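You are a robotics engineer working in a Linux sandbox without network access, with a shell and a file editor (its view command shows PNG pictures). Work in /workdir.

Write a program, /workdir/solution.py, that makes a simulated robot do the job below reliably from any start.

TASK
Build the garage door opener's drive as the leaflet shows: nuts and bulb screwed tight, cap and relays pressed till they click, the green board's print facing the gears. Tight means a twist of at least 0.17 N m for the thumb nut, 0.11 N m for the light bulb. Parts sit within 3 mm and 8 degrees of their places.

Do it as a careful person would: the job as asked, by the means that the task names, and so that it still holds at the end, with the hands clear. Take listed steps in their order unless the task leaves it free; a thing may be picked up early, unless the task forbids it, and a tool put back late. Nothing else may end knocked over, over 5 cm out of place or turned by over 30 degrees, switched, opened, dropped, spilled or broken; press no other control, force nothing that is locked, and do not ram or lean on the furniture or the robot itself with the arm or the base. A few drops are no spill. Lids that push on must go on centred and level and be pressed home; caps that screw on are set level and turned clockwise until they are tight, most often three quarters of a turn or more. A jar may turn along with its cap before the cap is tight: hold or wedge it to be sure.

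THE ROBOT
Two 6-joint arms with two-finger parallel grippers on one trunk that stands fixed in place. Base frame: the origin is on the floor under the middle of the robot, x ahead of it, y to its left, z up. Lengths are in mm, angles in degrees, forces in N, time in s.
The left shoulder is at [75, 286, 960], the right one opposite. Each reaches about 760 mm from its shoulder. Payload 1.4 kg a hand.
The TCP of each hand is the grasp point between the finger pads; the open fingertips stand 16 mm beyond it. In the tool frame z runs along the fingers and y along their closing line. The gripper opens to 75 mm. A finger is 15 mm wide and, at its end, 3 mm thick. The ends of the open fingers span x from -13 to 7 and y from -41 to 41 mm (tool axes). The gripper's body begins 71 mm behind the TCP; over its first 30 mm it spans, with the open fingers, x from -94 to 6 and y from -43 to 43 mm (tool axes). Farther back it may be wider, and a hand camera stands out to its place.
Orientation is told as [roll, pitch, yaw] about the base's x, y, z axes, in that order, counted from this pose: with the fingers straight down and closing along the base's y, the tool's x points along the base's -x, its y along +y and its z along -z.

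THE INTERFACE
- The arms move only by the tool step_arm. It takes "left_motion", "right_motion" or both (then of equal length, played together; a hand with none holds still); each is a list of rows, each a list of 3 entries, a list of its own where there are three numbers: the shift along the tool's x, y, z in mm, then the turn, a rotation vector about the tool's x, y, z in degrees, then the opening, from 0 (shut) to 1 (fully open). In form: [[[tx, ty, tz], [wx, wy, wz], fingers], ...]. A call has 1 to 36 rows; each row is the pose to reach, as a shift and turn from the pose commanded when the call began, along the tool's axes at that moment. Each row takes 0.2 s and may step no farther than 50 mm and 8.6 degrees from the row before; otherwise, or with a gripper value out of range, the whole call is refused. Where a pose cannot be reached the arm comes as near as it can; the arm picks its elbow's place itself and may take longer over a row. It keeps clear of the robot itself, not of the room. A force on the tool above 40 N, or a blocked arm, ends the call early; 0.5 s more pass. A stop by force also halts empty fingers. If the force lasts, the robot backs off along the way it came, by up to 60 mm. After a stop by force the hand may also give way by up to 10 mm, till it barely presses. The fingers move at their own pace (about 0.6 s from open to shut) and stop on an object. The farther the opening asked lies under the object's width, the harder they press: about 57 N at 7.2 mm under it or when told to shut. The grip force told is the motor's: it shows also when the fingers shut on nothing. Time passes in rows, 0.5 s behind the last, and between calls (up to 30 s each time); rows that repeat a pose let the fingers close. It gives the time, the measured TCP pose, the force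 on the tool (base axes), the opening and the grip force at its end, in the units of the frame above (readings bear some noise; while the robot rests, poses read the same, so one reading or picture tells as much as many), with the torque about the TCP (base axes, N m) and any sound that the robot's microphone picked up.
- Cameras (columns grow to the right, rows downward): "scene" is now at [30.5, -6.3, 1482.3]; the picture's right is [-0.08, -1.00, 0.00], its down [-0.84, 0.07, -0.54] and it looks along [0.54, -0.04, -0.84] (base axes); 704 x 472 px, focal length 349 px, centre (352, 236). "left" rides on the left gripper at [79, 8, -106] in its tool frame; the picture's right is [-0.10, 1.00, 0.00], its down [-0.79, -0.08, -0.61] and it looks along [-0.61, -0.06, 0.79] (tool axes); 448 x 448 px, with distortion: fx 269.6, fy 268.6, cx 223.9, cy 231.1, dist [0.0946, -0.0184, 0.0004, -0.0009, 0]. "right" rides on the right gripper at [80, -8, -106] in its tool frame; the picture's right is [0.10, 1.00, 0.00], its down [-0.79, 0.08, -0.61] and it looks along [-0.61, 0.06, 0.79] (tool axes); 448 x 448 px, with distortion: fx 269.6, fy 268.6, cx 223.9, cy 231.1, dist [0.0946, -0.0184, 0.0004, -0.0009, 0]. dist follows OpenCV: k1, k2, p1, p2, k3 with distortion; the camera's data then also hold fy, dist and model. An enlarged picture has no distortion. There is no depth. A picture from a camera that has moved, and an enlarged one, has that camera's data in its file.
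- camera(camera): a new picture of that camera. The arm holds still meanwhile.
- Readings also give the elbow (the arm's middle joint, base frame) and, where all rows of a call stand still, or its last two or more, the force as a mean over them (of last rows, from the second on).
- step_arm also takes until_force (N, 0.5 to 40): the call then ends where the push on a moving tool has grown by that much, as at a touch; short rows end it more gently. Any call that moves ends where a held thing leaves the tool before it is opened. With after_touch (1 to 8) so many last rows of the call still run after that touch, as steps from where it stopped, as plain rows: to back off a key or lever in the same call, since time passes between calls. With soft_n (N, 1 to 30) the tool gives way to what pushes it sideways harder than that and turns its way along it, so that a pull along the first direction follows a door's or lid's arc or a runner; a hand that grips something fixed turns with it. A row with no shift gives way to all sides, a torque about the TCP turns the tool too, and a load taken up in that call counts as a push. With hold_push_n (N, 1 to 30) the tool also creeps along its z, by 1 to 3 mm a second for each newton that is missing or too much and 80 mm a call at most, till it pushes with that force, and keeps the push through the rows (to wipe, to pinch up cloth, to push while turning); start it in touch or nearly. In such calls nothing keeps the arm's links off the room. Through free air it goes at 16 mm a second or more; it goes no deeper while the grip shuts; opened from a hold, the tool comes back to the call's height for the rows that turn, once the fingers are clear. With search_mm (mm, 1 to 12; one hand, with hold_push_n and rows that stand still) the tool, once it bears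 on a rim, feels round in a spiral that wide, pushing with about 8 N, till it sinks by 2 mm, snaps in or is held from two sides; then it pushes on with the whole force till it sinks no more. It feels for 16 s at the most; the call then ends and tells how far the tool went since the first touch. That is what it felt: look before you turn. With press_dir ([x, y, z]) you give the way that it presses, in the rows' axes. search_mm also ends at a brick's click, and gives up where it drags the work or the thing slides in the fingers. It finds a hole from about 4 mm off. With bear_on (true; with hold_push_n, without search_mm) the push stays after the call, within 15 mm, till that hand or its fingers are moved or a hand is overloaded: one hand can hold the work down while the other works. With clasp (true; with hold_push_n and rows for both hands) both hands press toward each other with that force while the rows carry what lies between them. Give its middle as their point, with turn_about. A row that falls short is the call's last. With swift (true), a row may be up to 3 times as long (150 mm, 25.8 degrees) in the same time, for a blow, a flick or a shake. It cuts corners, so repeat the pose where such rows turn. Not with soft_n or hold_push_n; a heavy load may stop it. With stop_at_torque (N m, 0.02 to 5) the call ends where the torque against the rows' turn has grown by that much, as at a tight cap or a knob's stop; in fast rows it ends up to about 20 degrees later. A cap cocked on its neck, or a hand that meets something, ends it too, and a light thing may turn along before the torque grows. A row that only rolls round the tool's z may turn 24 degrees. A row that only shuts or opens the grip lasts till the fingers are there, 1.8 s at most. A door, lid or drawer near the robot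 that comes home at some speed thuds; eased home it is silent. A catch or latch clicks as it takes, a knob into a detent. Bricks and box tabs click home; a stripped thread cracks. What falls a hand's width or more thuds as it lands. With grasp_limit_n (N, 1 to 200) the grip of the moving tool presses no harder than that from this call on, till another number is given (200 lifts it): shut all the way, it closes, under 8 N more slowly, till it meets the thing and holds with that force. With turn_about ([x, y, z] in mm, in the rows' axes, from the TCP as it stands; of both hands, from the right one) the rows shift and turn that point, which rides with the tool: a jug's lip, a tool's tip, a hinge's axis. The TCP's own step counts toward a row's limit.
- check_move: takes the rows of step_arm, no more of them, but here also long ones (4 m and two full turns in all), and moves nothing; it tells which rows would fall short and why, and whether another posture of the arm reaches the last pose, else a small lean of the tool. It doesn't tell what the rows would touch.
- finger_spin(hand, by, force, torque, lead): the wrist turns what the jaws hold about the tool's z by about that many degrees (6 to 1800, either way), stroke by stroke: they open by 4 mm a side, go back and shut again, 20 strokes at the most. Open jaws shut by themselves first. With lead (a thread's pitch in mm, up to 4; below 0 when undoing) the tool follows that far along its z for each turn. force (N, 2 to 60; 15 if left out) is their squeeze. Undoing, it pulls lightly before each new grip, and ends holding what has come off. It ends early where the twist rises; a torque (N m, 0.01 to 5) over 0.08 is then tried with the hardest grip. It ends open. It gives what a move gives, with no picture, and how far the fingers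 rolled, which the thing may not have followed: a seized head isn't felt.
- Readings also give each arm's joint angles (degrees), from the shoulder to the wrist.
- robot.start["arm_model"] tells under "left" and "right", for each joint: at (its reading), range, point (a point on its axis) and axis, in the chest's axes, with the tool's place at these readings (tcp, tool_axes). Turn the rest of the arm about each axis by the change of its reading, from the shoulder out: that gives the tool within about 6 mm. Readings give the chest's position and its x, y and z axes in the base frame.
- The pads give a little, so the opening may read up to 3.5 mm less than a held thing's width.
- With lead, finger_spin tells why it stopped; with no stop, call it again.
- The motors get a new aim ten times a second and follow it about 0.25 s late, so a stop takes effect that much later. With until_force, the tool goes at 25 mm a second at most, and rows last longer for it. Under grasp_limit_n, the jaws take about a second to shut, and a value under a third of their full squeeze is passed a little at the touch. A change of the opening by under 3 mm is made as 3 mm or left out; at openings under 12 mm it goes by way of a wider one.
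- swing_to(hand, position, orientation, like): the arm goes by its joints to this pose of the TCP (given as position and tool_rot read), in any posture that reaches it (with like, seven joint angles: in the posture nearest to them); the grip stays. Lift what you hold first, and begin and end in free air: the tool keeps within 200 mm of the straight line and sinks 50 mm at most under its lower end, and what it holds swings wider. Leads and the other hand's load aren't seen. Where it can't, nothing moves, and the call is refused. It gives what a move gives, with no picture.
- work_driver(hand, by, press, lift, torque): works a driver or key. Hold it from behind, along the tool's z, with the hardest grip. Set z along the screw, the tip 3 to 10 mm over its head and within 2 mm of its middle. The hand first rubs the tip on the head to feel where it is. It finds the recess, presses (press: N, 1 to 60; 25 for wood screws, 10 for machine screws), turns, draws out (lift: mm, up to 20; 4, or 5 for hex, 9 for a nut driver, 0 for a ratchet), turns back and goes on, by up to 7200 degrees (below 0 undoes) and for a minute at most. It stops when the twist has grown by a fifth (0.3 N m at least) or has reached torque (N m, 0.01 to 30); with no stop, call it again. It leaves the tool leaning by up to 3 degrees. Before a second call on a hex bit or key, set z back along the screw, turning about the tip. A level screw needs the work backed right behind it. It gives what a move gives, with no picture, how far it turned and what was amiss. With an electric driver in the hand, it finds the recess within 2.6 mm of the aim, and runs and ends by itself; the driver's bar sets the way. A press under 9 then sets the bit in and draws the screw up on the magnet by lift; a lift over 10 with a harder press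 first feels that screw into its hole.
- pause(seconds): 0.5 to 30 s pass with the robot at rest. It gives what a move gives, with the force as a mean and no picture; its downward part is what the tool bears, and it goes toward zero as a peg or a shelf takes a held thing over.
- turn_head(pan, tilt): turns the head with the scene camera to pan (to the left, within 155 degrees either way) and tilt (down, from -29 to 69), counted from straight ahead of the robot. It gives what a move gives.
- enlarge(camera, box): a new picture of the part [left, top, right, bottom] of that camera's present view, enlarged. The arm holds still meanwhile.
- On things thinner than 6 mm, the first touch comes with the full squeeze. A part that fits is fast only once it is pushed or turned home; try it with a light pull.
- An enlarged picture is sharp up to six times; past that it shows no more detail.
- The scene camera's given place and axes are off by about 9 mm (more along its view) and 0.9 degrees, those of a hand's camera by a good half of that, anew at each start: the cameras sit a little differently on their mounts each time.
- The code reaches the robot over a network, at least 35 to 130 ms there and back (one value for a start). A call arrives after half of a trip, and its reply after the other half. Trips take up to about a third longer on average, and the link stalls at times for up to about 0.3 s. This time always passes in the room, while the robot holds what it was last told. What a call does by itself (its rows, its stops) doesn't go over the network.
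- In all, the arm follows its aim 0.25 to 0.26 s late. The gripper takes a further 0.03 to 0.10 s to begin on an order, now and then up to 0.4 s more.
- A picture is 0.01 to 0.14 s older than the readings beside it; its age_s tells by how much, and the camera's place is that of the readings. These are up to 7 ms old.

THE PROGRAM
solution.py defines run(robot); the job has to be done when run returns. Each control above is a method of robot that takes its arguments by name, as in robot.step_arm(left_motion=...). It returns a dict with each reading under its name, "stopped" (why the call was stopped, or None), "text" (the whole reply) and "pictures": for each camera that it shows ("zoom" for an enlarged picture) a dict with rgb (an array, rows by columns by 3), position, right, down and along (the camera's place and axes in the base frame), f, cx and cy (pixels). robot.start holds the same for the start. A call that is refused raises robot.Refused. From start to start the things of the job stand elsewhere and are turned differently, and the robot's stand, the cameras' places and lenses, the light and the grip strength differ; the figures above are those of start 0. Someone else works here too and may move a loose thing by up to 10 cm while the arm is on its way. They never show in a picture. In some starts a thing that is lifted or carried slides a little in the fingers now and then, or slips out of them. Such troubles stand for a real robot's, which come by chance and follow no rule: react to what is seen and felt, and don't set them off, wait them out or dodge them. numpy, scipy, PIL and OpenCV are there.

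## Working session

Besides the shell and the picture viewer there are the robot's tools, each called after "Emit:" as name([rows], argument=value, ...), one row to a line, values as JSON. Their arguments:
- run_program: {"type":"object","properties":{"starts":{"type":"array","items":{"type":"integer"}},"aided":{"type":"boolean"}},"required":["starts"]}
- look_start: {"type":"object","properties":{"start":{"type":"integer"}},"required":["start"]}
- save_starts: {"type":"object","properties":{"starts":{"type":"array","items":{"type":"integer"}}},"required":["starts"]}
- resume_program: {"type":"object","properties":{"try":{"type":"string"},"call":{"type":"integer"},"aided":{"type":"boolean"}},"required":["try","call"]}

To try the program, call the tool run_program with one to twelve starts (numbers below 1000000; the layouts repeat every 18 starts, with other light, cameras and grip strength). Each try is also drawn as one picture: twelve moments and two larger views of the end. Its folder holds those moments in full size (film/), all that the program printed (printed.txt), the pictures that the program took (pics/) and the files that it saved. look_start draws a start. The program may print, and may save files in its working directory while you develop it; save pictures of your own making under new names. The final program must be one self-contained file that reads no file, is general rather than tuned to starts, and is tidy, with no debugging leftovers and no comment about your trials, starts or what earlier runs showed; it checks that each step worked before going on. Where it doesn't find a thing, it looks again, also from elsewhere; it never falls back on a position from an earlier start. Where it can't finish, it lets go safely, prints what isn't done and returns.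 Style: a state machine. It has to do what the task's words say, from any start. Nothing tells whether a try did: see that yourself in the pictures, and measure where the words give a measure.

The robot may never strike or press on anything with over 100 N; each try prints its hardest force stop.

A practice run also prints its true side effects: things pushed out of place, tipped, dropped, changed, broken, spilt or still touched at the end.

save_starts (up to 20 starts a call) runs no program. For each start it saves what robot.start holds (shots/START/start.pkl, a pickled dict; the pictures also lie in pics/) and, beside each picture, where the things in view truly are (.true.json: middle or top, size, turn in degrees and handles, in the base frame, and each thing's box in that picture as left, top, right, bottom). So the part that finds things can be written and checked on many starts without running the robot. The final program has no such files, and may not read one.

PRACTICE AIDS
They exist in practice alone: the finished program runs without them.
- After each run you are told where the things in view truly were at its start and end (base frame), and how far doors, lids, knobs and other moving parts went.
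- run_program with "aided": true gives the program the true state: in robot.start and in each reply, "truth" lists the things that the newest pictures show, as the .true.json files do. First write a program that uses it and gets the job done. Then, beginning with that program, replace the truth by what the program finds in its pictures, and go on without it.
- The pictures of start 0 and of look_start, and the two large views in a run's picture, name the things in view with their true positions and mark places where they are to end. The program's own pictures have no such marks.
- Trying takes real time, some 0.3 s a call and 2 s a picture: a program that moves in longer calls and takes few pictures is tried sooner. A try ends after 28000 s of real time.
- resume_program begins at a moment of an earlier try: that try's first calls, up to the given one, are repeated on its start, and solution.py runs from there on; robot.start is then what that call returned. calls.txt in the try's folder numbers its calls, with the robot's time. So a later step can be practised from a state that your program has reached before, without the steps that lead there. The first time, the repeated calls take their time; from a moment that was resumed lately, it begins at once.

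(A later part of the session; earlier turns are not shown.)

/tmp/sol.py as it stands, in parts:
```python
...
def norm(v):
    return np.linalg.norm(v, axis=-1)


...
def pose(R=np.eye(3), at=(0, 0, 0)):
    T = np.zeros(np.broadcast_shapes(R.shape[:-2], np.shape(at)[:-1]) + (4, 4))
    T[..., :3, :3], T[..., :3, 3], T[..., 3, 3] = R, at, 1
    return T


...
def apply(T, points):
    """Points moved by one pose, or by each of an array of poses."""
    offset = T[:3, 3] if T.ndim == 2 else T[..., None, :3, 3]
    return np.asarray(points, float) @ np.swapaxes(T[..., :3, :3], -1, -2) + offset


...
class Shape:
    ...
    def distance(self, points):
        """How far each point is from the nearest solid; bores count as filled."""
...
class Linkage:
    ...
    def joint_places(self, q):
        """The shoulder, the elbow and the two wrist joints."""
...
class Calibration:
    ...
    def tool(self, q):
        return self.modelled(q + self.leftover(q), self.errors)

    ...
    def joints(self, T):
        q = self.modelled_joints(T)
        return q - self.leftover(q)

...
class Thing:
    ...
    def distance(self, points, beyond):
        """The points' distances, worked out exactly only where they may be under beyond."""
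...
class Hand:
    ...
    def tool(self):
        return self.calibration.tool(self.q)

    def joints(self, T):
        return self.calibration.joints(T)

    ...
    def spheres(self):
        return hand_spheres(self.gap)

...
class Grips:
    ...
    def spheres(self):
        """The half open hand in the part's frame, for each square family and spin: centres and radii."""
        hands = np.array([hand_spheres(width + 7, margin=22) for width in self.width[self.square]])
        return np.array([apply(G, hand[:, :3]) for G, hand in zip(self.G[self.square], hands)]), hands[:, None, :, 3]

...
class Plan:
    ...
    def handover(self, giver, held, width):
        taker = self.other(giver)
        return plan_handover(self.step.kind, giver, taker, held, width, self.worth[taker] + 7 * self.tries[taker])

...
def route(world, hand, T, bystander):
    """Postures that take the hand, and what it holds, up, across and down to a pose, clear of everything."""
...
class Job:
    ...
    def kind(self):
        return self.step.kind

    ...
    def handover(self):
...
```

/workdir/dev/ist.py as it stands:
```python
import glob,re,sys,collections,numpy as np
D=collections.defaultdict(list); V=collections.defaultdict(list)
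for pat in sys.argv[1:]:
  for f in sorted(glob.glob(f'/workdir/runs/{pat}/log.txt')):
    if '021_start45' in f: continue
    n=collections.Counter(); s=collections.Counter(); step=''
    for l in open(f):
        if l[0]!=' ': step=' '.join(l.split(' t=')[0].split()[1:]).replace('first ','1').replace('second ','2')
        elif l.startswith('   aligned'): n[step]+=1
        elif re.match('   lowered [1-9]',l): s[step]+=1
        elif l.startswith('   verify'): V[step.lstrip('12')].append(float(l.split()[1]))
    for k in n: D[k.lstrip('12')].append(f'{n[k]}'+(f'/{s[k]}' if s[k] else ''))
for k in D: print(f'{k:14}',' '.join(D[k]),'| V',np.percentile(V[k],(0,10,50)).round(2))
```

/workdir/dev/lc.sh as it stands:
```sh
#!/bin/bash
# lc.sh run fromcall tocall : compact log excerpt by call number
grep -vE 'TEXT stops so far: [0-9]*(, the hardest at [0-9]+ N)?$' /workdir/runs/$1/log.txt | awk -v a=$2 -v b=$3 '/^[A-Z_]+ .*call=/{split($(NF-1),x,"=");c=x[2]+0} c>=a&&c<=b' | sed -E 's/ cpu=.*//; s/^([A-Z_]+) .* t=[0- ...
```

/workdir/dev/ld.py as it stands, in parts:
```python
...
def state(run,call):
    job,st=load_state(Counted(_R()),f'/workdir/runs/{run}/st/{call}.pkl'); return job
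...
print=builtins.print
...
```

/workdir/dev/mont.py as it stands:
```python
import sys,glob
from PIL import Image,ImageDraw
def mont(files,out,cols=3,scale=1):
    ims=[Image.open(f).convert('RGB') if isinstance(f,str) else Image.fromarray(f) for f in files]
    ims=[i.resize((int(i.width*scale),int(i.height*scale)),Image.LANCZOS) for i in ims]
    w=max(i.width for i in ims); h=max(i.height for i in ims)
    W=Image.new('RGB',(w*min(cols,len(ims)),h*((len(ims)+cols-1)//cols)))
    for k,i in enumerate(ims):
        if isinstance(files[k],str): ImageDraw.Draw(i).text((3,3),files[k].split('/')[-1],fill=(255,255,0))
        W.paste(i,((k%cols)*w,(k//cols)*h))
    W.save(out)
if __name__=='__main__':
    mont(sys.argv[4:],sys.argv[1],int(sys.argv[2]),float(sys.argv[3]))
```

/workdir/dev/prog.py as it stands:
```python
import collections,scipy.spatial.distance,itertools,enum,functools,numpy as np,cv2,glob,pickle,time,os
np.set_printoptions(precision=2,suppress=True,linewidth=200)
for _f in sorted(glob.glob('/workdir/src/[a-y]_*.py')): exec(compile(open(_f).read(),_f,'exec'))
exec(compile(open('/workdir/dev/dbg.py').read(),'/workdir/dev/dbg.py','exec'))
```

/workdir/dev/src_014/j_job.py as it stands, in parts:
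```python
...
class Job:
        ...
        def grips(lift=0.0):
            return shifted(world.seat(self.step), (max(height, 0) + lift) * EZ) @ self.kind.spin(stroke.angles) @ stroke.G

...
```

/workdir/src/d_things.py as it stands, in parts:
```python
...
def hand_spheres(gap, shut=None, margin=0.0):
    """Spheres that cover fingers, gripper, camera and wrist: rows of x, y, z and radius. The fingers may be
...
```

```bash
cd /workdir; cat src/f_world.py; grep -n "def hand_spheres" -B30 -A32 src/d_things.py
```

```text
# ---------------------------------------------------------------------------------------------
# The bench as the scene camera shows it
# ---------------------------------------------------------------------------------------------
GREYS = ('light', 'dark')
ALONG_BENCH = spread((15, 15, 0.02), (0.005, 0.005, 3))
AROUND = np.array([level(bearing) for bearing in range(0, 360, 45)])


class Trouble(Exception):
    """A step did not work out as it should."""


class Thing:
    def __init__(self, shape, X, kind=None):
        self.shape, self.X, self.kind = shape, X, kind
        skin = np.concatenate(list(shape.hulls()))
        self.bounds = np.array([skin.min(0) - 3, skin.max(0) + 3])

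    @property
    def middle(self):
        return apply(self.X, self.bounds.mean(0))

    def distance(self, points, beyond):
        """The points' distances, worked out exactly only where they may be under beyond."""
        local = apply(inv(self.X), points)
        found = np.maximum(self.bounds[0] - local, local - self.bounds[1]).max(1)
        near = np.flatnonzero(found < beyond)
        for batch in np.array_split(near, len(near) // 4000 + 1):
            found[batch] = self.shape.distance(local[batch])
        return found


def levelled(X, z):
    """A pose set upright on the level z."""
    return pose(turns(2, heading(X[:3, 0])), (X[0, 3], X[1, 3], z))


def zoom_box(uv, size):
    """The box of a picture's shape and within it that holds these pixels."""
    width = np.clip((np.ptp(uv, axis=0) / size).max(), 1 / 6, 1) * size
    low = np.clip((uv.min(0) + uv.max(0) - width) / 2, 0, size - width)
    return [int(round(value)) for value in np.r_[low, low + width]]


class World:
    HEAD_POSES = [(0, 57), (8, 52), (-8, 62)]
    BENCH = ((330, -480), (700, 480))
    ZONES = dict(left=((290, -20), (740, 620)), right=((290, -620), (770, 30)))

    def __init__(self, robot):
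        self.robot = robot
        self.table = 740.0
        self.chassis = self.leaflet = self.camera = self.wood = None
        self.correction = np.eye(4)
        self.trays, self.holders, self.placed, self.clutter, self.loose = {}, {}, {}, [], []
        self.views, self.changes, self.mistakes = [], [], []

    def fixtures(self):
        things = [self.chassis, self.leaflet, *self.trays.values(), *self.holders.values(), *self.clutter,
                  *self.placed.values()]
        return [thing for thing in things if thing]

    def things(self, skip=None):
        return [thing for thing in self.fixtures() + self.loose if thing is not skip]

    def seat(self, step):
        return self.chassis.X @ step.seat

    def in_the_way(self, view, point, skip=None):
        """The things that may hide what is around a point, as shapes with poses."""
        line = point - np.outer(np.arange(0, 200, 20), unit(point - view.T[:3, 3]))
        return [(thing.shape, thing.X) for thing in self.things(skip)
                if thing not in [*self.trays.values(), *self.clutter] and thing.distance(line, 0).min() < 60]

    def clearance(self, poses, spheres, skip=None, enough=20):
        """For each pose, how far the spheres that ride on it stay from everything."""
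        points = apply(poses, spheres[:, :3]).reshape(-1, 3)
        radii = np.tile(spheres[:, 3], len(poses))
        found = points[:, 2] - self.table
        for thing in self.things(skip):
            found = np.minimum(found, thing.distance(points, radii + enough))
        return (found - radii).reshape(len(poses), len(spheres)).min(1)

    # The scene camera

    def turn_head(self, pan, tilt):
        self.robot.turn_head(pan=pan, tilt=tilt)
        self.camera = View(self.robot.camera(camera='scene')['pictures']['scene'])
        self.correction = np.eye(4)

    def look(self, points):
        """An enlarged picture that holds these points."""
        uv = self.camera.project(apply(inv(self.correction), points))
        box = zoom_box(uv, np.array(self.camera.free.shape[::-1]))
        view = View(self.robot.enlarge(camera='scene', box=box)['pictures']['zoom'], wood=self.wood)
        view.T = self.correction @ view.T
        return view

    def look_at(self, point, radius):
        return self.look(point + radius * np.r_[np.eye(3), -np.eye(3)])

    def look_over(self, low, high):
        return self.look(np.array(list(itertools.product(*zip(low, high), (self.table, self.table + 90)))))

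    # The fixtures

    def find_chassis(self, overview):
        grey = overview.colours()
        ground = overview.on_level(overview.pixels(), self.table + 20)
        grey = (grey['light'] | grey['dark']) & (abs(ground[..., 0] - 490) < 170) & (abs(ground[..., 1]) < 380)
        for _, uv in peaks(grey, 200 * overview.scale(np.array([500, 0, self.table])), 3):
            at = overview.on_level(uv, self.table + 20) - 20 * EZ
            view = self.look_at(at + 20 * EZ, 165)
            poses = [pose(R, at) for R in turns(2, np.arange(0, 360, 8))]
            match = search(CHASSIS, poses, view, spread(25, (2, 2, 6)), 60 * view.scale(at))[0]
            if match.score > 0.4:
                return self.refit_chassis(match.X, self.look_at_chassis(match.X), spread(15, 3))
        return None

    def look_at_chassis(self, X):
        return self.look(apply(X, list(itertools.product((-135, 135), (-95, 95), (0, 80)))))

    def refit_chassis(self, X, view, stiffness=ALONG_BENCH, others=()):
        others = [*others, *((thing.shape, thing.X) for thing in self.placed.values())]
        match = search(CHASSIS, [X], view, stiffness, 12, others)[0]
        match = fit(CHASSIS, match.X, [view], match.X, stiffness, (5, 3, 3), others)
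        debug('chassis', match.score, match.count, difference(match.X, X))
        return match.X if match.score > 0.5 else None

    def follow_chassis(self):
        """Makes sure of where the chassis stands, and moves what is built into it along."""
        X = self.refit_chassis(self.chassis.X, self.look_at_chassis(self.chassis.X))
        if X is None:
            X = self.find_chassis(self.look_over(*self.BENCH))
            X = X if X is None else self.refit_chassis(levelled(X, self.table), self.look_at_chassis(X))
        if X is None:
            raise Trouble('the chassis is not to be seen')
        move = levelled(X, self.table) @ inv(self.chassis.X)
        if self.moved(X) > 1.5:
            for thing in (self.chassis, *self.placed.values()):
                thing.X = move @ thing.X

    def moved(self, X):
        """How far the chassis, if it is seen at X, has moved."""
        return norm(difference(levelled(X, self.table), self.chassis.X) * (1, 1, 1, 2, 2, 2))

    def level_on(self, X):
        """Sets the camera's pose right, given that the chassis, seen at X, stands level."""
        self.table = X[2, 3]
        self.chassis = Thing(CHASSIS, levelled(X, self.table))
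        self.correction = self.chassis.X @ inv(X) @ self.correction

    def find_leaflet(self):
        view = self.look(np.array([(680, -380, self.table), (680, 380, self.table), (950, 0, self.table + 290)]))
        poses = [pose(turns(2, yaw) @ LEAFLET_LEAN, (700, y, self.table)) for yaw in (-94, -88, -82) for y in (-90, 0, 90)]
        stiffness = spread((40, 40, 3), (3, 3, 5))
        match = polished(LEAFLET, search(LEAFLET, poses, view, stiffness, 70)[0], view, stiffness, 10 * AROUND)
        self.leaflet = Thing(LEAFLET, match.X) if match.score > 0.4 else None

    def find_tray(self, side, view):
        whole = tray_shape(side)
        outward = EY if side == 'left' else -EY
        poses = [pose(turns(2, yaw), self.chassis.X[:3, 3] + ahead * EX + aside * outward)
                 for yaw in np.arange(-99, -80, 3) for ahead in (-45, 45) for aside in (260, 350)]
        others, stiffness = [(CHASSIS, self.chassis.X)], spread((20, 20, 0.5), (0.05, 0.05, 3))
        match = search(whole, poses, view, stiffness, 55 * view.scale(poses[0][:3, 3]), others)[0]
        view = self.look(apply(match.X, list(itertools.product((-125, 125), (-135, 135), (0, 30)))))
        match = search(whole, [match.X], view, stiffness, 15, others)[0]
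        match = polished(whole, match, view, stiffness, 6 * AROUND, others)
        match = fit(whole, match.X, [view], match.X, spread((5, 5, 2), (0.1, 0.1, 1)), (3, 3), others)
        if match.score > 0.3:
            X = levelled(match.X, match.X[2, 3])
            self.trays[side] = Thing(tray_shape(side, holders=False), X)
            self.holders[side] = Thing(tray_shape(side, slab=False), X)
        return match.score > 0.3

    def bulky(self, view, mask):
        """Those patches of a mask that are far larger than any part."""
        size = int(70 * view.scale_on_level(self.table))
        discs = [cv2.getStructuringElement(cv2.MORPH_ELLIPSE, (size + more, size + more)) for more in (0, size // 6)]
        closed = cv2.morphologyEx(np.uint8(mask), cv2.MORPH_CLOSE, np.ones((3, 3)))
        return cv2.dilate(cv2.erode(closed, discs[0]), discs[1]) > 0

    def find_clutter(self):
        """Takes each bulky, coloured thing beside the trays for a heap to keep clear of."""
        view = self.look_over((300, -800), (700, 800))
        colours, ground = view.colours(), view.on_level(view.pixels(), self.table)
        mask = colours['red'] | colours['green'] | ((view.tones()[..., :2] - self.wood).sum(2) < -0.75)
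        mask = cv2.morphologyEx(np.uint8(mask & ~self.covered(view)), cv2.MORPH_CLOSE, np.ones((5, 5)))
        mask &= (ground[..., 0] > 280) & (ground[..., 0] < 850)
        labels = cv2.connectedComponents(cv2.morphologyEx(mask, cv2.MORPH_OPEN, np.ones((7, 7))))[1]
        for label in set(labels[self.bulky(view, mask)]) - {0}:
            low, high = np.percentile(ground[labels == label][:, :2], (0.5, 99.5), 0)
            heap = Shape(20)
            for inset, height in (((0, 45), 70), ((45, 0), 70), (28, 160)):
                heap.box((*low + inset, 0), (*high - inset, height), 0)
            self.clutter.append(Thing(heap, pose(at=self.table * EZ)))

    def find_fixtures(self):
        overview = self.look_over(*self.BENCH)
        self.wood = overview.wood = np.median(overview.tones()[..., :2], (0, 1))
        X = self.find_chassis(overview)
        if X is None:
            return False
        self.level_on(X)
        self.find_leaflet()
        self.trays, self.holders, self.clutter = {}, {}, []
        self.find_clutter()
        return all([self.find_tray(side, self.look_over(*zone)) for side, zone in self.ZONES.items()])

    # The loose parts

    def rested(self, kind, X, eye):
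        """The pose slid along the line of sight until the part rests on something."""
        ray = unit(apply(X, kind.middle) - eye)
        slides = np.outer(np.arange(-60, 90, 0.75), ray)
        points = (apply(X, kind.skin) + slides[:, None]).reshape(-1, 3)
        gap = points[:, 2] - self.table
        for thing in (self.chassis, *self.trays.values()):
            gap = np.minimum(gap, thing.distance(points, 1))
        return shifted(X, slides[np.argmax(gap.reshape(len(slides), -1).min(1) < 0)])

    def review(self, afresh):
        """Looks the bench over, notes what has changed, and forgets the parts that lay there."""
        before, self.views = self.views, [self.look_over(*zone) for zone in self.ZONES.values()]
        changes = []
        for side, old, new in zip(self.ZONES, before, self.views):
            change = new.tones() - old.tones()
            change = cv2.medianBlur(np.uint8(norm(change - np.median(change, (0, 1))) > 0.13), 3)
            changes.append((new, change))
            for thing in list(self.loose):
                inside = new.silhouette(thing.shape, thing.X) > 0
                if inside.any() and change[inside].mean() > 0.3:
                    debug('gone', thing.kind.name, change[inside].mean())
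                    self.loose.remove(thing)
            tray, still = self.trays[side], spread((20, 20, 0.01), (0.01, 0.01, 5))
            then, now = (fit(tray.shape, tray.X, [view], tray.X, still) for view in (old, new))
            if now.score < 0.7 * then.score or norm(difference(now.X, then.X)) > 1.5:
                debug('tray moved', side, now.score, then.score, difference(now.X, then.X))
                self.find_tray(side, new)
        self.changes = changes if afresh else self.changes + changes

    def forget(self, part):
        """Drops a part that was not as it seemed, and trusts such a sighting less from now on."""
        self.mistakes.append((part.kind, part.middle))
        self.loose.remove(part)

    def changed(self, view):
        """Where a picture shows places that have looked different of late."""
        ground = view.on_level(view.pixels(), self.table + 20)
        return sum((old.sample(change, ground) for old, change in self.changes), 0 * view.free) > 0

    def covered(self, view, kind=None):
        """Where a picture shows the leaflet, clutter, a known part, or the bare chassis unless the kind stands out on it."""
        things = set(self.things()) - {self.chassis, *self.trays.values(), *self.holders.values()}
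        known = sum((view.silhouette(thing.shape, thing.X, 2) for thing in things), 0 * view.free) > 0
        if kind and kind.colour not in GREYS:
            return known
        return known | (view.silhouette(CHASSIS, self.chassis.X, 2) > 0) & ~self.changed(view)

    def bare_wood(self, view):
        """The hue of the bare bench in a picture."""
        ground = view.on_level(view.pixels(), self.table)
        bare = (abs(ground[..., 0] - 520) < 260) & (abs(ground[..., 1]) < 650) & (view.free > 0)
        bare &= sum(view.silhouette(thing.shape, thing.X, 6) for thing in self.things()) == 0
        return np.median(view.tones()[bare, :2], 0) if bare.sum() > 500 else self.wood

    @staticmethod
    def judge(kind, match, view, colour, covered):
        """How well a fit agrees with the picture's edges and colours."""
        inside = view.silhouette(kind.shape, match.X)
        rim = cv2.dilate(inside, np.ones((9, 9), np.uint8)) > cv2.dilate(inside, np.ones((3, 3), np.uint8))
        inside, colour = inside > 0, colour if kind.colour not in GREYS else colour & ~covered
        if not (inside.any() and rim.any()):
            return 0.0
        return match.score + 0.5 * (min(colour[inside].mean(), 0.8) - colour[rim].mean()) - 0.2 * covered[inside].mean()

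    def identify(self, kind, view, middle):
        """The best pose for a part of this kind that shows near a point, and its merit."""
        others, eye, covered = self.in_the_way(view, middle), view.T[:3, 3], self.covered(view, kind)
        colour = view.colours()[kind.colour]
        reach = (8 + 0.4 * max(kind.height, kind.width)) * view.scale(middle)
        found = []
        for orientations, tilt, bonus in ((kind.rests, 0.1, 0.07), (kind.leans, 8, 0)):
            poses = [self.rested(kind, kind.at(R, middle), eye) for R in orientations]
            for match in kind.sightings(poses, view, spread(6, (tilt, tilt, 10)), reach, others):
                found.append((self.judge(kind, match, view, colour, covered) + bonus, match.X))
        merit, X = max(found, key=lambda entry: entry[0])
        X = self.rested(kind, max(kind.ways(X), key=lambda way: way[2, 2]), eye)
        for seat in [self.seat(step) for step in STEPS if step.kind is kind and step not in self.placed]:
            if norm(np.subtract(*view.project(apply(np.array([X, seat]), [kind.middle])[:, 0]))) < 8 * view.scale(middle):
                X = kind.at(X[:3, :3], apply(seat, kind.middle))
        mistaken = sum(other is kind and norm(at - apply(X, kind.middle)) < 15 for other, at in self.mistakes)
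        return merit - 0.2 * mistaken, X

    def unexplained(self, view):
        """Masks of the colours and of the changes on the bench, without whatever is far larger than a part."""
        masks = dict(view.colours(), changed=self.changed(view))
        ground = view.on_level(view.pixels(), self.table + 20)[..., :2]
        inside = np.any([np.all((ground > low) & (ground < np.add(high, (60, 0))), 2) for low, high in self.ZONES.values()], 0)
        inside &= ~self.bulky(view, (masks['light'] | masks['dark'] | masks['blue']) & ~masks['changed']) & (view.free > 0)
        return {name: mask & inside for name, mask in masks.items()}

    def seeds(self, kind, views, masks):
        """Points where a part of this kind may be: by a change, by its colour, and tall ones by their edges."""
        by_change, by_colour, by_edges = [], [], []
        for view, mask in zip(views, masks):
            covered, scale = self.covered(view, kind), view.scale_on_level(self.table + 40)
            size = np.sqrt(kind.width * max(kind.height, kind.width / 3)) * scale
            height = self.table + TRAY_TOP + min(kind.height, kind.width) / 2
            for seeds, patch in ((by_change, mask['changed']), (by_colour, mask[kind.colour])):
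                seeds += [(density, view.on_level(uv, height)) for density, uv in peaks(patch & ~covered, size, 6)]
            if kind.height > 60:
                grid = np.array(list(itertools.product(range(335, 770, 90), range(-585, 620, 90), [self.table])))
                poses = pose(at=grid[view.shows(view.project(grid))])
                for score, X in roughly(kind.shape, poses, view, 50 * scale):
                    if covered[view.silhouette(kind.shape, X) > 0].mean() < 0.7:
                        by_edges.append((score, apply(X, kind.middle)))
        by_change, by_colour, by_edges = (
            [point for _, point in sorted(seeds, key=lambda seed: -seed[0])] for seeds in (by_change, by_colour, by_edges))
        return by_colour[:2] + by_change[:3] + by_edges[:2] + by_colour[2:6] + by_edges[2:4]

    def find_parts(self, wanted, views, look_at, least=0.6):
        """Looks for so many parts of each kind in these pictures, and more closely by the given means."""
        masks, close = [self.unexplained(view) for view in views], []
        for kind in KINDS:
            for _ in range(wanted[kind]):
                found = []
                for point in self.seeds(kind, views, masks):
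                    view = next((v for v in close if v.shows(v.project(point[None]), 65 * v.scale(point))[0]), None)
                    if view is None:
                        view = look_at(point, 60)
                        close.append(view)
                    found.append(self.identify(kind, view, point))
                    if found[-1][0] > 0.9:
                        break
                merit, X = max(found, key=lambda entry: entry[0], default=(0, None))
                debug_found(kind, found)
                if merit > least:
                    self.loose.append(Thing(kind.shape, X, kind))
318-
319-def finger_outline():
320-    """Edges of the open fingers as the hand's camera sees them."""
321-    shape = Shape(1.0)
322-    for side in (-1, 1):
323-        def corners(*points):
324-            return [(x, side * (FULLY_OPEN / 2 + y), z) for x, y, z in points]
325-        shape.path(corners(*[(FINGER_FRONT, outer, z) for z, _, _, outer in FINGER[1:]]))
326-        shape.path(corners((-6.3, 0.15, 14.5), (-36.75, 1.4, -20.5)))
327-        shape.path(corners((5, 0.75, 16), (-4, 0.55, 16)), 3)
328-        shape.path(corners((FINGER_FRONT, 0.3, 0), (FINGER_FRONT, 3.05, -45)), 0.3)
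329-    return shape
330-
331-
332-def finger_solids(gap):
333-    """What hides things from the hand's camera."""
334-    shape = Shape().box((-100, -70, -100), (8, 70, -60), 0)
335-    levels = [16.5, 9, 0, -12, -26, -42, -60]
336-    for side, (far, near) in itertools.product((-1, 1), zip(levels, levels[1:])):
337-        back, _, outer = finger_section(near)
338-        low, high = sorted([side * (gap / 2 + 0.6), side * (gap / 2 + outer + 1)])
339-        shape.box((back - 0.5, low, near), (FINGER_FRONT + 0.5, high, far), 0)
340-    return shape
341-
342-
343-def hand_solids(gap):
344-    """What hides things from other cameras."""
345-    return finger_solids(gap).box((68, -18, -128), (94, 18, -100), 0).tube((-44, 0, -290), 190, 48)
346-
347-
348:def hand_spheres(gap, shut=None, margin=0.0):
349-    """Spheres that cover fingers, gripper, camera and wrist: rows of x, y, z and radius. The fingers may be
350-    covered at a second gap as well, and the body with a margin."""
351-    rows = [(x, y, -88, 22) for x in (-76, -44, -12) for y in (-40, 0, 40)]
352-    rows += [(-92, y, -82, 20) for y in (-25, 0, 25)]
353-    rows += [(-44, 0, -130, 45), (-44, 0, -180, 45), (-44, 0, -240, 52), (84, 0, -112, 26), (45, 0, -125, 18)]
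354-    for side, z in itertools.product((-1, 1), (14.5, 10, 4.5, -2, -10, -20, -33, -48, -63)):
355-        back, inner, outer = finger_section(z)
356-        radius = max(1.5, (outer - inner) / 2)
357-        count = int(np.clip((FINGER_FRONT - back) / (2.2 * radius), 3, 5))
358-        for x in np.linspace(back + 0.8 * radius, FINGER_FRONT - 0.8 * radius, count):
359-            rows.append((x, side * (gap / 2 + inner + radius), z, radius))
360-            if shut is not None and z > -40:
361-                rows.append((x, side * (shut / 2 + inner + radius), z, radius))
362-    rows = np.array(rows)
363-    rows[:, 3] += np.interp(rows[:, 2], (-90, -20), (margin, 0))
364-    return rows
```

```bash
cd /workdir/dev; export OMP_NUM_THREADS=1; cat > /tmp/a.py <<'E'
from ld import *
np.set_printoptions(precision=0,suppress=True,linewidth=150)
job=state('022_start50',906)
L,R=job.hands; g=job.hand
print(g.side,g.gap,job.width)
off=job.plan.handover(g,inv(g.held.X),job.width)
print(off.cost,off.family,job.plan.grips.lean[off.family],off.width)
Tg=off.giving; X=Tg@g.held.X; Tt=X@off.G
print('giver',Tg[:3,3],Tg[:3,2]*100,'q',L.joints(Tg)); print(L.linkage.joint_places(L.joints(Tg)))
print('taker',Tt[:3,3],Tt[:3,2]*100,'q',R.joints(Tt)); print(R.linkage.joint_places(R.joints(Tt)))
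R.q=R.joints(Tt); R.gap=62; R.held=Thing(job.kind.shape,inv(off.G),job.kind)
L.held=None; L.gap=70; L.q=L.joints(Tg@pose(at=-50*EZ))
p=route(job.world,L,L.home,R)
def seg(P,a,b):
    t=np.clip((P-a)@(b-a)/norm(b-a)**2,0,1); return norm(P-a-t[...,None]*(b-a))
JR=R.linkage.joint_places(R.q); sp=L.spheres(); sr=R.spheres(); PR=apply(R.tool,sr[:,:3])
for q in p[::3]:
    T=L.calibration.tool(q); P=apply(T,sp[:,:3]); JL=L.linkage.joint_places(q)
    hh=(scipy.spatial.distance.cdist(P,PR)-sp[:,3:]-sr[:,3])
    i,j=np.unravel_index(hh.argmin(),hh.shape)
    print(q,T[:3,3],'hand-hand',round(hh.min()),sp[i],sr[j],'hand-fore',round((seg(P,JR[1],JR[2])-sp[:,3]).min()),'fore-hand',round((seg(PR,JL[1],JL[2])-sr[:,3]).min()))
E
PYTHONPATH=$PYTHONPATH:. python /tmp/a.py; ls /workdir/runs/022_start50/pics | wc -l
```

```text
left 58.8 59.8
37.17695643823081 141 140 60.0
giver [464.   7. 992.] [ 61. -77. -17.] q [ 22.  16. 131. -44.  61.  96.]
[[  79.  293.  960.]
 [ 145.  266. 1214.]
 [ 317.  196. 1043.]
 [ 385.  169. 1028.]]
taker [493.   7. 984.] [36. 93. -8.] q [ -20.   33.  113.  -51.  138. -100.]
[[  79. -293.  960.]
 [ 215. -243. 1181.]
 [ 389. -180. 1009.]
 [ 458. -155. 1002.]]
[ 17.   7. 140. -44.  56.  95.] [ 434.   45. 1000.] hand-hand 48 [-5. 37. 14.  2.] [  5. -33.  10.   2.] hand-fore 218 fore-hand 286
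[ 15.   6. 138. -40.  57.  91.] [448.  63. 993.] hand-hand 43 [ -5. -37.  14.   2.] [ 5. 33. 14.  2.] hand-fore 237 fore-hand 293
[ 11.   6. 136. -34.  59.  86.] [467.  92. 983.] hand-hand 52 [  5. -37.  14.   2.] [ 5. 33. 14.  2.] hand-fore 264 fore-hand 306
[  7.   6. 135. -28.  61.  80.] [482. 123. 972.] hand-hand 79 [  5. -37.  14.   2.] [ 5. 33. 14.  2.] hand-fore 279 fore-hand 317
[  3.   6. 133. -22.  63.  74.] [493. 155. 962.] hand-hand 111 [  5. -37.  14.   2.] [ 5. 33. 14.  2.] hand-fore 299 fore-hand 327
[ -0.   6. 131. -15.  65.  69.] [499. 189. 953.] hand-hand 145 [  5. -37.  14.   2.] [  5. -33.  14.   2.] hand-fore 322 fore-hand 340
[ -4.   6. 129.  -9.  66.  63.] [501. 223. 944.] hand-hand 177 [  5. -37.  14.   2.] [  5. -33.  14.   2.] hand-fore 346 fore-hand 354
[ -8.   6. 127.  -3.  68.  57.] [499. 257. 936.] hand-hand 198 [  84.    0. -112.   26.] [  5. -33.  14.   2.] hand-fore 372 fore-hand 370
[-12.   5. 125.   3.  70.  52.] [492. 291. 929.] hand-hand 222 [  84.    0. -112.   26.] [  5. -33.  14.   2.] hand-fore 399 fore-hand 387
[-15.   5. 123.   9.  72.  46.] [481. 323. 923.] hand-hand 248 [  84.    0. -112.   26.] [  5. -33.  14.   2.] hand-fore 425 fore-hand 405
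[-19.   5. 121.  15.  73.  40.] [466. 354. 919.] hand-hand 276 [  84.    0. -112.   26.] [  5. -33.  14.   2.] hand-fore 452 fore-hand 424
[-23.   5. 119.  21.  75.  35.] [448. 383. 915.] hand-hand 304 [  84.    0. -112.   26.] [  5. -33.  14.   2.] hand-fore 477 fore-hand 444
[-27.   5. 117.  27.  77.  29.] [426. 410. 914.] hand-hand 333 [  84.    0. -112.   26.] [  5. -33.  14.   2.] hand-fore 502 fore-hand 464
[-31.   5. 115.  33.  79.  23.] [402. 433. 914.] hand-hand 361 [  84.    0. -112.   26.] [  5. -33.  14.   2.] hand-fore 526 fore-hand 484
[-34.   5. 113.  39.  81.  18.] [375. 454. 915.] hand-hand 389 [  84.    0. -112.   26.] [  5. -33.  14.   2.] hand-fore 548 fore-hand 495
[-38.   4. 111.  45.  82.  12.] [346. 472. 918.] hand-hand 417 [  84.    0. -112.   26.] [  5. -33.  14.   2.] hand-fore 570 fore-hand 501
[-42.   4. 110.  51.  84.   6.] [315. 486. 923.] hand-hand 438 [ -3. -50. -63.  12.] [  5. -33.  14.   2.] hand-fore 590 fore-hand 504
[-46.   4. 108.  57.  86.   1.] [284. 497. 930.] hand-hand 458 [ -3. -50. -63.  12.] [  5. -33.  14.   2.] hand-fore 610 fore-hand 506
[-49.   4. 106.  63.  88.  -5.] [253. 504. 939.] hand-hand 477 [ -3. -50. -63.  12.] [  5. -33.  14.   2.] hand-fore 629 fore-hand 508
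[-53.   4. 104.  69.  89. -11.] [221. 509. 949.] hand-hand 495 [ -3. -50. -63.  12.] [  5. -33.  14.   2.] hand-fore 647 fore-hand 511
[-57.   4. 102.  75.  91. -16.] [190. 510. 960.] hand-hand 512 [ -3. -50. -63.  12.] [  5. -33.  14.   2.] hand-fore 662 fore-hand 513
672
```

```bash
cd /workdir/dev; python mont.py /tmp/m.png 3 1 ../runs/022_start50/dbg/181.jpg ../runs/022_start50/dbg/182.jpg ../runs/022_start50/dbg/183.jpg; cat >> /tmp/a.py <<'E'
L.q=L.joints(Tg); 
for gl,gr in ((58.8,60),(58.8,69),(69,62)):
    sp=hand_spheres(gl); sr=hand_spheres(gr)
    hh=(scipy.spatial.distance.cdist(apply(Tg,sp[:,:3]),apply(Tt,sr[:,:3]))-sp[:,3:]-sr[:,3]); i,j=np.unravel_index(hh.argmin(),hh.shape); print(gl,gr,hh.min(),sp[i],sr[j])
np.set_printoptions(precision=2)
print(inv(X)@Tg); print(off.G); print(job.kind.grips)
E
PYTHONPATH=$PYTHONPATH:. python /tmp/a.py | tail -14; grep -n "FINGER\b\|FINGER =" -A6 ../src/d_things.py | head -40
```

```text
[-53.   4. 104.  69.  89. -11.] [221. 509. 949.] hand-hand 495 [ -3. -50. -63.  12.] [  5. -33.  14.   2.] hand-fore 647 fore-hand 511
[-57.   4. 102.  75.  91. -16.] [190. 510. 960.] hand-hand 512 [ -3. -50. -63.  12.] [  5. -33.  14.   2.] hand-fore 662 fore-hand 513
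58.8 60 5.2722478016957535 [-5. 31. 14.  2.] [  4. -34. -10.   3.]
58.8 69 7.502509620852845 [-5. 31. 14.  2.] [  4. -39. -10.   3.]
69 62 4.73551082441111 [-5. 36. 14.  2.] [  4. -35. -10.   3.]
[[ 0.01  1.   -0.   -0.05]
 [-0.19 -0.   -0.98  8.38]
 [-0.98  0.01  0.19 12.95]
 [ 0.    0.    0.    1.  ]]
[[ 0.   -1.    0.   -0.  ]
 [ 0.77  0.    0.64 -5.4 ]
 [-0.64  0.    0.77 39.78]
 [ 0.    0.    0.    1.  ]]
[(90, 60, 47, 0), (90, 60, 53, 1.5), (90, 60, 36, 1), (90, 60, 15, 3), (270, 60, 47, 0), (270, 60, 53, 1.5), (270, 60, 36, 1), (270, 60, 15, 3), (0, 1.6, (-18, 0, 50), 3.8), (0, 1.6, (0, 0, 50), 2.0), (0, 1.6, (18, 0, 50), 3.8), (180, 1.6, (-18, 0, 50), 3.8), (180, 1.6, (0, 0, 50), 2.0), (180, 1.6, (18, 0, 50), 3.8), (90, 14, (14, -10.7, 14.3), 25), (270, 14, (14, -10.7, 14.3), 25)]
309:FINGER = np.array([  # z, the back edge's x, and how far the inner and outer face lie beyond the pad
310-    (16, -4, 0.5, 2.5), (14.5, -6.3, 0.15, 2.75), (-13, -30.2, 1.1, 7.8), (-45, -56, 3, 21.3), (-65, -72, 3, 27.5)])
311-FINGER_FRONT = 6.5
312-FINGERTIP = np.array([4.0, 0.0, 16.0])
313-
314-
315-def finger_section(z):
316:    return [np.interp(-z, -FINGER[:, 0], column) for column in FINGER[:, 1:].T]
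317-
318-
319-def finger_outline():
320-    """Edges of the open fingers as the hand's camera sees them."""
321-    shape = Shape(1.0)
322-    for side in (-1, 1):
--
325:        shape.path(corners(*[(FINGER_FRONT, outer, z) for z, _, _, outer in FINGER[1:]]))
326-        shape.path(corners((-6.3, 0.15, 14.5), (-36.75, 1.4, -20.5)))
327-        shape.path(corners((5, 0.75, 16), (-4, 0.55, 16)), 3)
328-        shape.path(corners((FINGER_FRONT, 0.3, 0), (FINGER_FRONT, 3.05, -45)), 0.3)
329-    return shape
330-
331-
```

View /tmp/m.png

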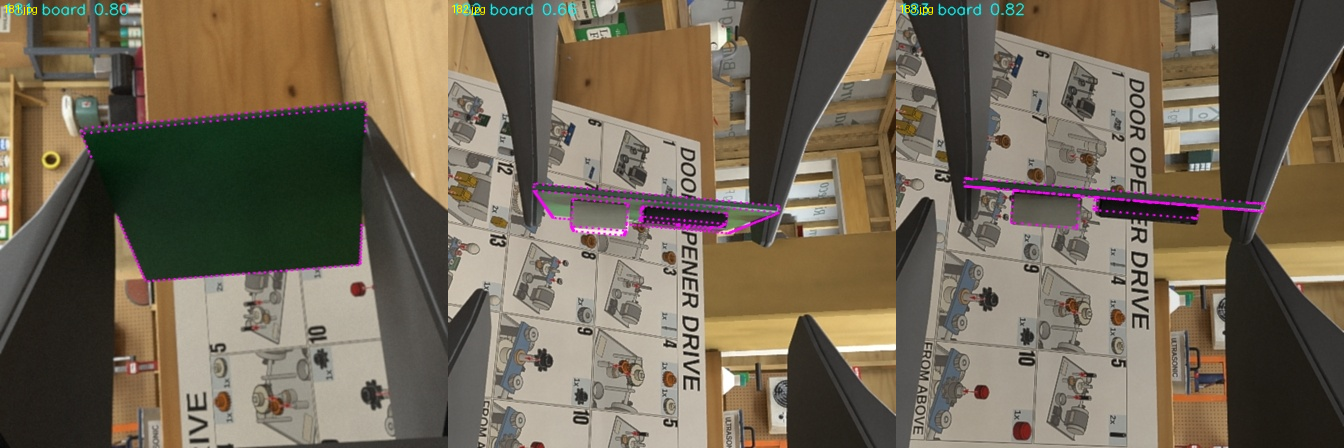

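```bash
cd /workdir/runs; python - <<'E'
import glob,re,collections,numpy as np
D=collections.defaultdict(list)
for f in sorted(glob.glob('02[012]_*/log.txt')+glob.glob('01[789]_*/log.txt')):
    L=open(f).read().splitlines()
    for i,l in enumerate(L):
        if l and l[0]!=' ': st=l.split(' t=')[0]; call=l.split('call=')[1].split()[0]
        m=re.match(r'\s+closed ([\d.]+) ([\d.]+)',l)
        if m:
            g,w=map(float,m.groups()); name=st.split(' ',1)[1].replace('first ','').replace('second ','').replace('upper ','').replace('lower ','')
            D[name,w].append(g-w)
            if g-w>0.5: print(f.split('/')[0],st,call,g,w,'|',' '.join(x.strip()[:60] for x in L[i+1:i+4]))
for k in sorted(D): a=np.array(D[k]); print(k,len(a),np.percentile(a,[0,10,50,90,100]).round(1))
E
```

```text
022_start46 HANDOVER board 787 2.5 1.6 | INSPECT board t=1470 call=804 cpu=197 #156 sight l 0.82 199 [1.5 1.5 0.4] turn 5.10 seat cost 1030.45 0.00 held [9.1 3.6 -41.6] [-0.24 -0.06 0.9
022_start50 HANDOVER board 907 62.3 60.0 | lag l [1.5 0.6 -0.6 -0.1 1.7 0.3] TEXT stopped in row 8 (left hand): the force on the tool pas !! board: the left arm was stopped: stopped in row 8 (left h
('board', 1.6) 16 [-1.  -1.  -1.  -0.8  0.9]
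('board', 5.6) 1 [-1.8 -1.8 -1.8 -1.8 -1.8]
('board', 60.0) 64 [-1.3 -1.2 -1.1 -1.   2.3]
('board', 64.0) 1 [-1.8 -1.8 -1.8 -1.8 -1.8]
('bulb', 26.4) 4 [-1.7 -1.7 -1.6 -1.5 -1.4]
('bulb', 45.0) 57 [-2.8 -2.5 -2.1 -1.5 -1.3]
('bushing', 19.0) 10 [-1.8 -1.7 -1.6 -1.2 -1.2]
('bushing', 26.0) 75 [-2.  -1.9 -1.4 -1.2 -1. ]
('cap', 20.0) 30 [-1.5 -1.5 -1.3 -1.2 -1.1]
('capacitor', 35.0) 40 [-1.5 -1.4 -1.3 -1.1 -0.9]
('drive gear', 25.0) 27 [-1.1 -0.9 -0.5 -0.2  0. ]
('limit gear', 17.0) 28 [-1.8 -1.6 -1.4 -1.3 -1.2]
('plate', 32.0) 39 [-1.1 -0.9 -0.6 -0.4 -0.2]
('plate', 36.0) 1 [-4.6 -4.6 -4.6 -4.6 -4.6]
('relay', 20.0) 38 [-1.3 -1.3 -1.  -0.9  0.2]
('relay', 26.0) 59 [-1.3 -1.1 -0.9 -0.8 -0.7]
('relay', 30.0) 6 [-5.3 -5.3 -5.2 -4.8 -4.7]
('shaft', 12.0) 27 [-1.2 -1.2 -1.  -0.9 -0.9]
('spacer', 16.0) 62 [-1.5 -1.4 -1.2 -1.  -0.9]
('sprocket', 21.6) 26 [-1.3 -1.2 -1.1 -0.9 -0.7]
('sprocket', 40.0) 1 [-2.2 -2.2 -2.2 -2.2 -2.2]
('thumb nut', 25.0) 56 [-2.  -2.  -1.8 -1.2 -1. ]
```

```bash
cd /workdir/dev; ./lc.sh 022_start63 345 385 | cut -c1-600; sed -n 366,380p ../runs/022_start63/calls.txt
```

```text
RELEASE@349 
VERIFY@352 | #81 bearings l 0.77 647 [0.24 0.09 -0.89] | #82 sight l 0.83 145 [-0.4 0.0 1.1] turn 0.40 | verify 0.83 [-0.04 -0.04 0.35] [0.09 0.35 0.41] 
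NEXT@355 
LOCATE@355 | chassis 0.76 815.60 [-0.12 0.00 0.00 -0.00 0.00 0.01] 
STUDY@359 | #83 sight r 0.68 124 [0.8 2.7 -3.0] turn 0.40 
APPROACH@362 | #84 sight l 0.74 117 [-3.6 -1.9 3.4] turn 1.80 | pick left 2.07 lean 0 width 25 39 seat 1.50 tilt 30.20 [349.3 -109.0 742.8] | #85 sight l 0.63 115 [0.02 0.04 -0.85] turn 0.70 
GRASP@369 | reached [0.88 -0.45 0.82] | closed 23.00 25 [0.9 -0.3 1.0] | TEXT stopped in row 9 (left hand): the held thing left the tool | !! first thumb nut: the left arm was stopped: stopped in row 9 (left hand): the held thing left the tool 
RECOVER@375 
LOCATE@375 | TEXT heard: thud | chassis 0.76 815.60 [-0.14 -0.01 0.00 -0.00 0.00 0.01] | found thumb nut [0.36 0.66 0.56 0.62 0.56 0.26 0.19 0.41 0.26 0.00] [349.1 332.3 748.0] 
366 517.1 s enlarge
367 518.9 s step_arm
368 520.5 s step_arm
369 520.6 s enlarge
370 521.5 s step_arm
371 524.5 s step_arm
372 526.0 s step_arm
373 526.8 s step_arm
374 527.8 s step_arm
375 530.2 s step_arm
376 531.0 s swing_to
377 536.7 s step_arm
378 536.8 s enlarge
379 536.9 s enlarge
380 537.1 s enlarge
```

```bash
cd /workdir/runs; cat ../dev/tr.sh; ../dev/tr.sh 022_start* | cut -c1-200; cd ../dev; python ist.py '022_*'
```

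```text
#!/bin/bash
cd /workdir/runs; for r in "$@"; do echo "== $r"; awk '/^[A-Z_]+ .*call=/{c=$1"@"substr($(NF-1),6)} /!!/{$1="";print c,$0} /thud|crack/{print c,"THUD"}' $r/log.txt | sed -E 's/stopped: stopped in row [0-9]+ \([a-z ]+\)//; s/; the commanded.*//' | cut -c1-115 | grep -v "not done\|is built"; done
== 022_start46
STUDY@687  sprocket: the part is not where it seemed to be
SET_DOWN@914  board: the part has been put down to be taken anew
== 022_start47
== 022_start48
== 022_start49
APPROACH@510  second thumb nut: the part is no longer where it was
APPROACH@527  second thumb nut: the part is no longer where it was
== 022_start50
INSERT@696  sprocket: the part does not go in
HANDOVER@907  board: the left arm was : the force on the tool passed its limit at 44 N (the readings are from after
RECOVER@926  board: the left arm was : the force on the tool passed its limit at 46 N (the readings are from after 
RECOVER@928  board: the left arm was : the force on the tool passed its limit at 47 N (the readings are from after 
RECOVER@930  board: the left arm was : the force on the tool passed its limit at 44 N (the readings are from after 
RECOVER@932  board: the left arm was : the force on the tool passed its limit at 48 N (the readings are from after 
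RECOVER@934  board: the left arm was : the force on the tool passed its limit at 48 N (the readings are from after 
RECOVER@936  board: the left arm was : the force on the tool passed its limit at 52 N (the readings are from after 
RECOVER@938  board: the left arm was : the force on the tool passed its limit at 48 N (the readings are from after 
RECOVER@940  board: the left arm was : the force on the tool passed its limit at 46 N (the readings are from after 
FINISH@942  board: the right arm was : the force on the tool passed its limit at 41 N (the readings are from after 
FINISH@943 THUD
== 022_start51
== 022_start52
VERIFY@400  plate: the part is not to be seen in its place
== 022_start53
APPROACH@896  capacitor: the part is no longer where it was
== 022_start55
GRASP@779  board: the fingers did not close on the part
== 022_start63
GRASP@369  first thumb nut: the left arm was : the held thing left the tool
LOCATE@375 THUD
STUDY@541  second thumb nut: the part is not where it seemed to be
STUDY@557  second thumb nut: the part is not where it seemed to be
STUDY@576  second thumb nut: the part is not where it seemed to be
APPROACH@607  second thumb nut: the part is no longer where it was
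STUDY@614  second thumb nut: the part is not where it seemed to be
APPROACH@643  second thumb nut: no hand can take the part
STUDY@654  second thumb nut: the part is not where it seemed to be
STUDY@712  second thumb nut: the part is not where it seemed to be
SEARCH@730  second thumb nut: the part is not to be seen
lower bushing  1 1 1 1/1 1 1 1 1 1 1 | V [0.68 0.7  0.82]
shaft          1 1 1 1 1 1/1 2/1 2 1 1 | V [0.66 0.73 0.78]
limit gear     1 1 1/1 1 1 1 1/1 2 1 1 | V [0.63 0.65 0.7 ]
drive gear     1 1 1 1 2/3 1 1 1 1 1 | V [0.44 0.49 0.55]
spacer         1/1 2 1/1 1 1 1 1/1 1/1 1/1 1 1/1 1 1 1 1 1 1/1 1 1 1 | V [0.82 0.84 0.88]
plate          2 2/1 3 2 2/1 2 12/11 2 3 2 | V [0.53 0.84 0.89]
upper bushing  5/4 3/1 4/3 2 3/1 2 4/2 2/1 2 2 | V [0.83 0.83 0.86]
thumb nut      1 1/1 1 1 1 1 1 1 1 1 1 1 1 1 1 1 1 1/1 3/6 | V [0.51 0.59 0.64]
sprocket       1 1 1 4 8/3 1 1 1 1 1/1 | V [0.56 0.56 0.62]
cap            1 1 1 2/4 1 1/1 1 1/1 2/4 1/1 | V [0.75 0.79 0.82]
board          2/3 1 1 1 1 1 1 1 1 | V [0.59 0.6  0.68]
capacitor      1 2 2 1 1/1 1/1 1 1 1 1 | V [0.63 0.66 0.7 ]
relay          3/6 1 1 2/4 1/1 2/3 1 5/6 1 1 2 1 1 1 1 1 5/12 1 1/2 1 | V [0.5  0.54 0.73]
bulb           1 1 1 1 2 1 1 1 1 1 | V [0.57 0.61 0.66]
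```

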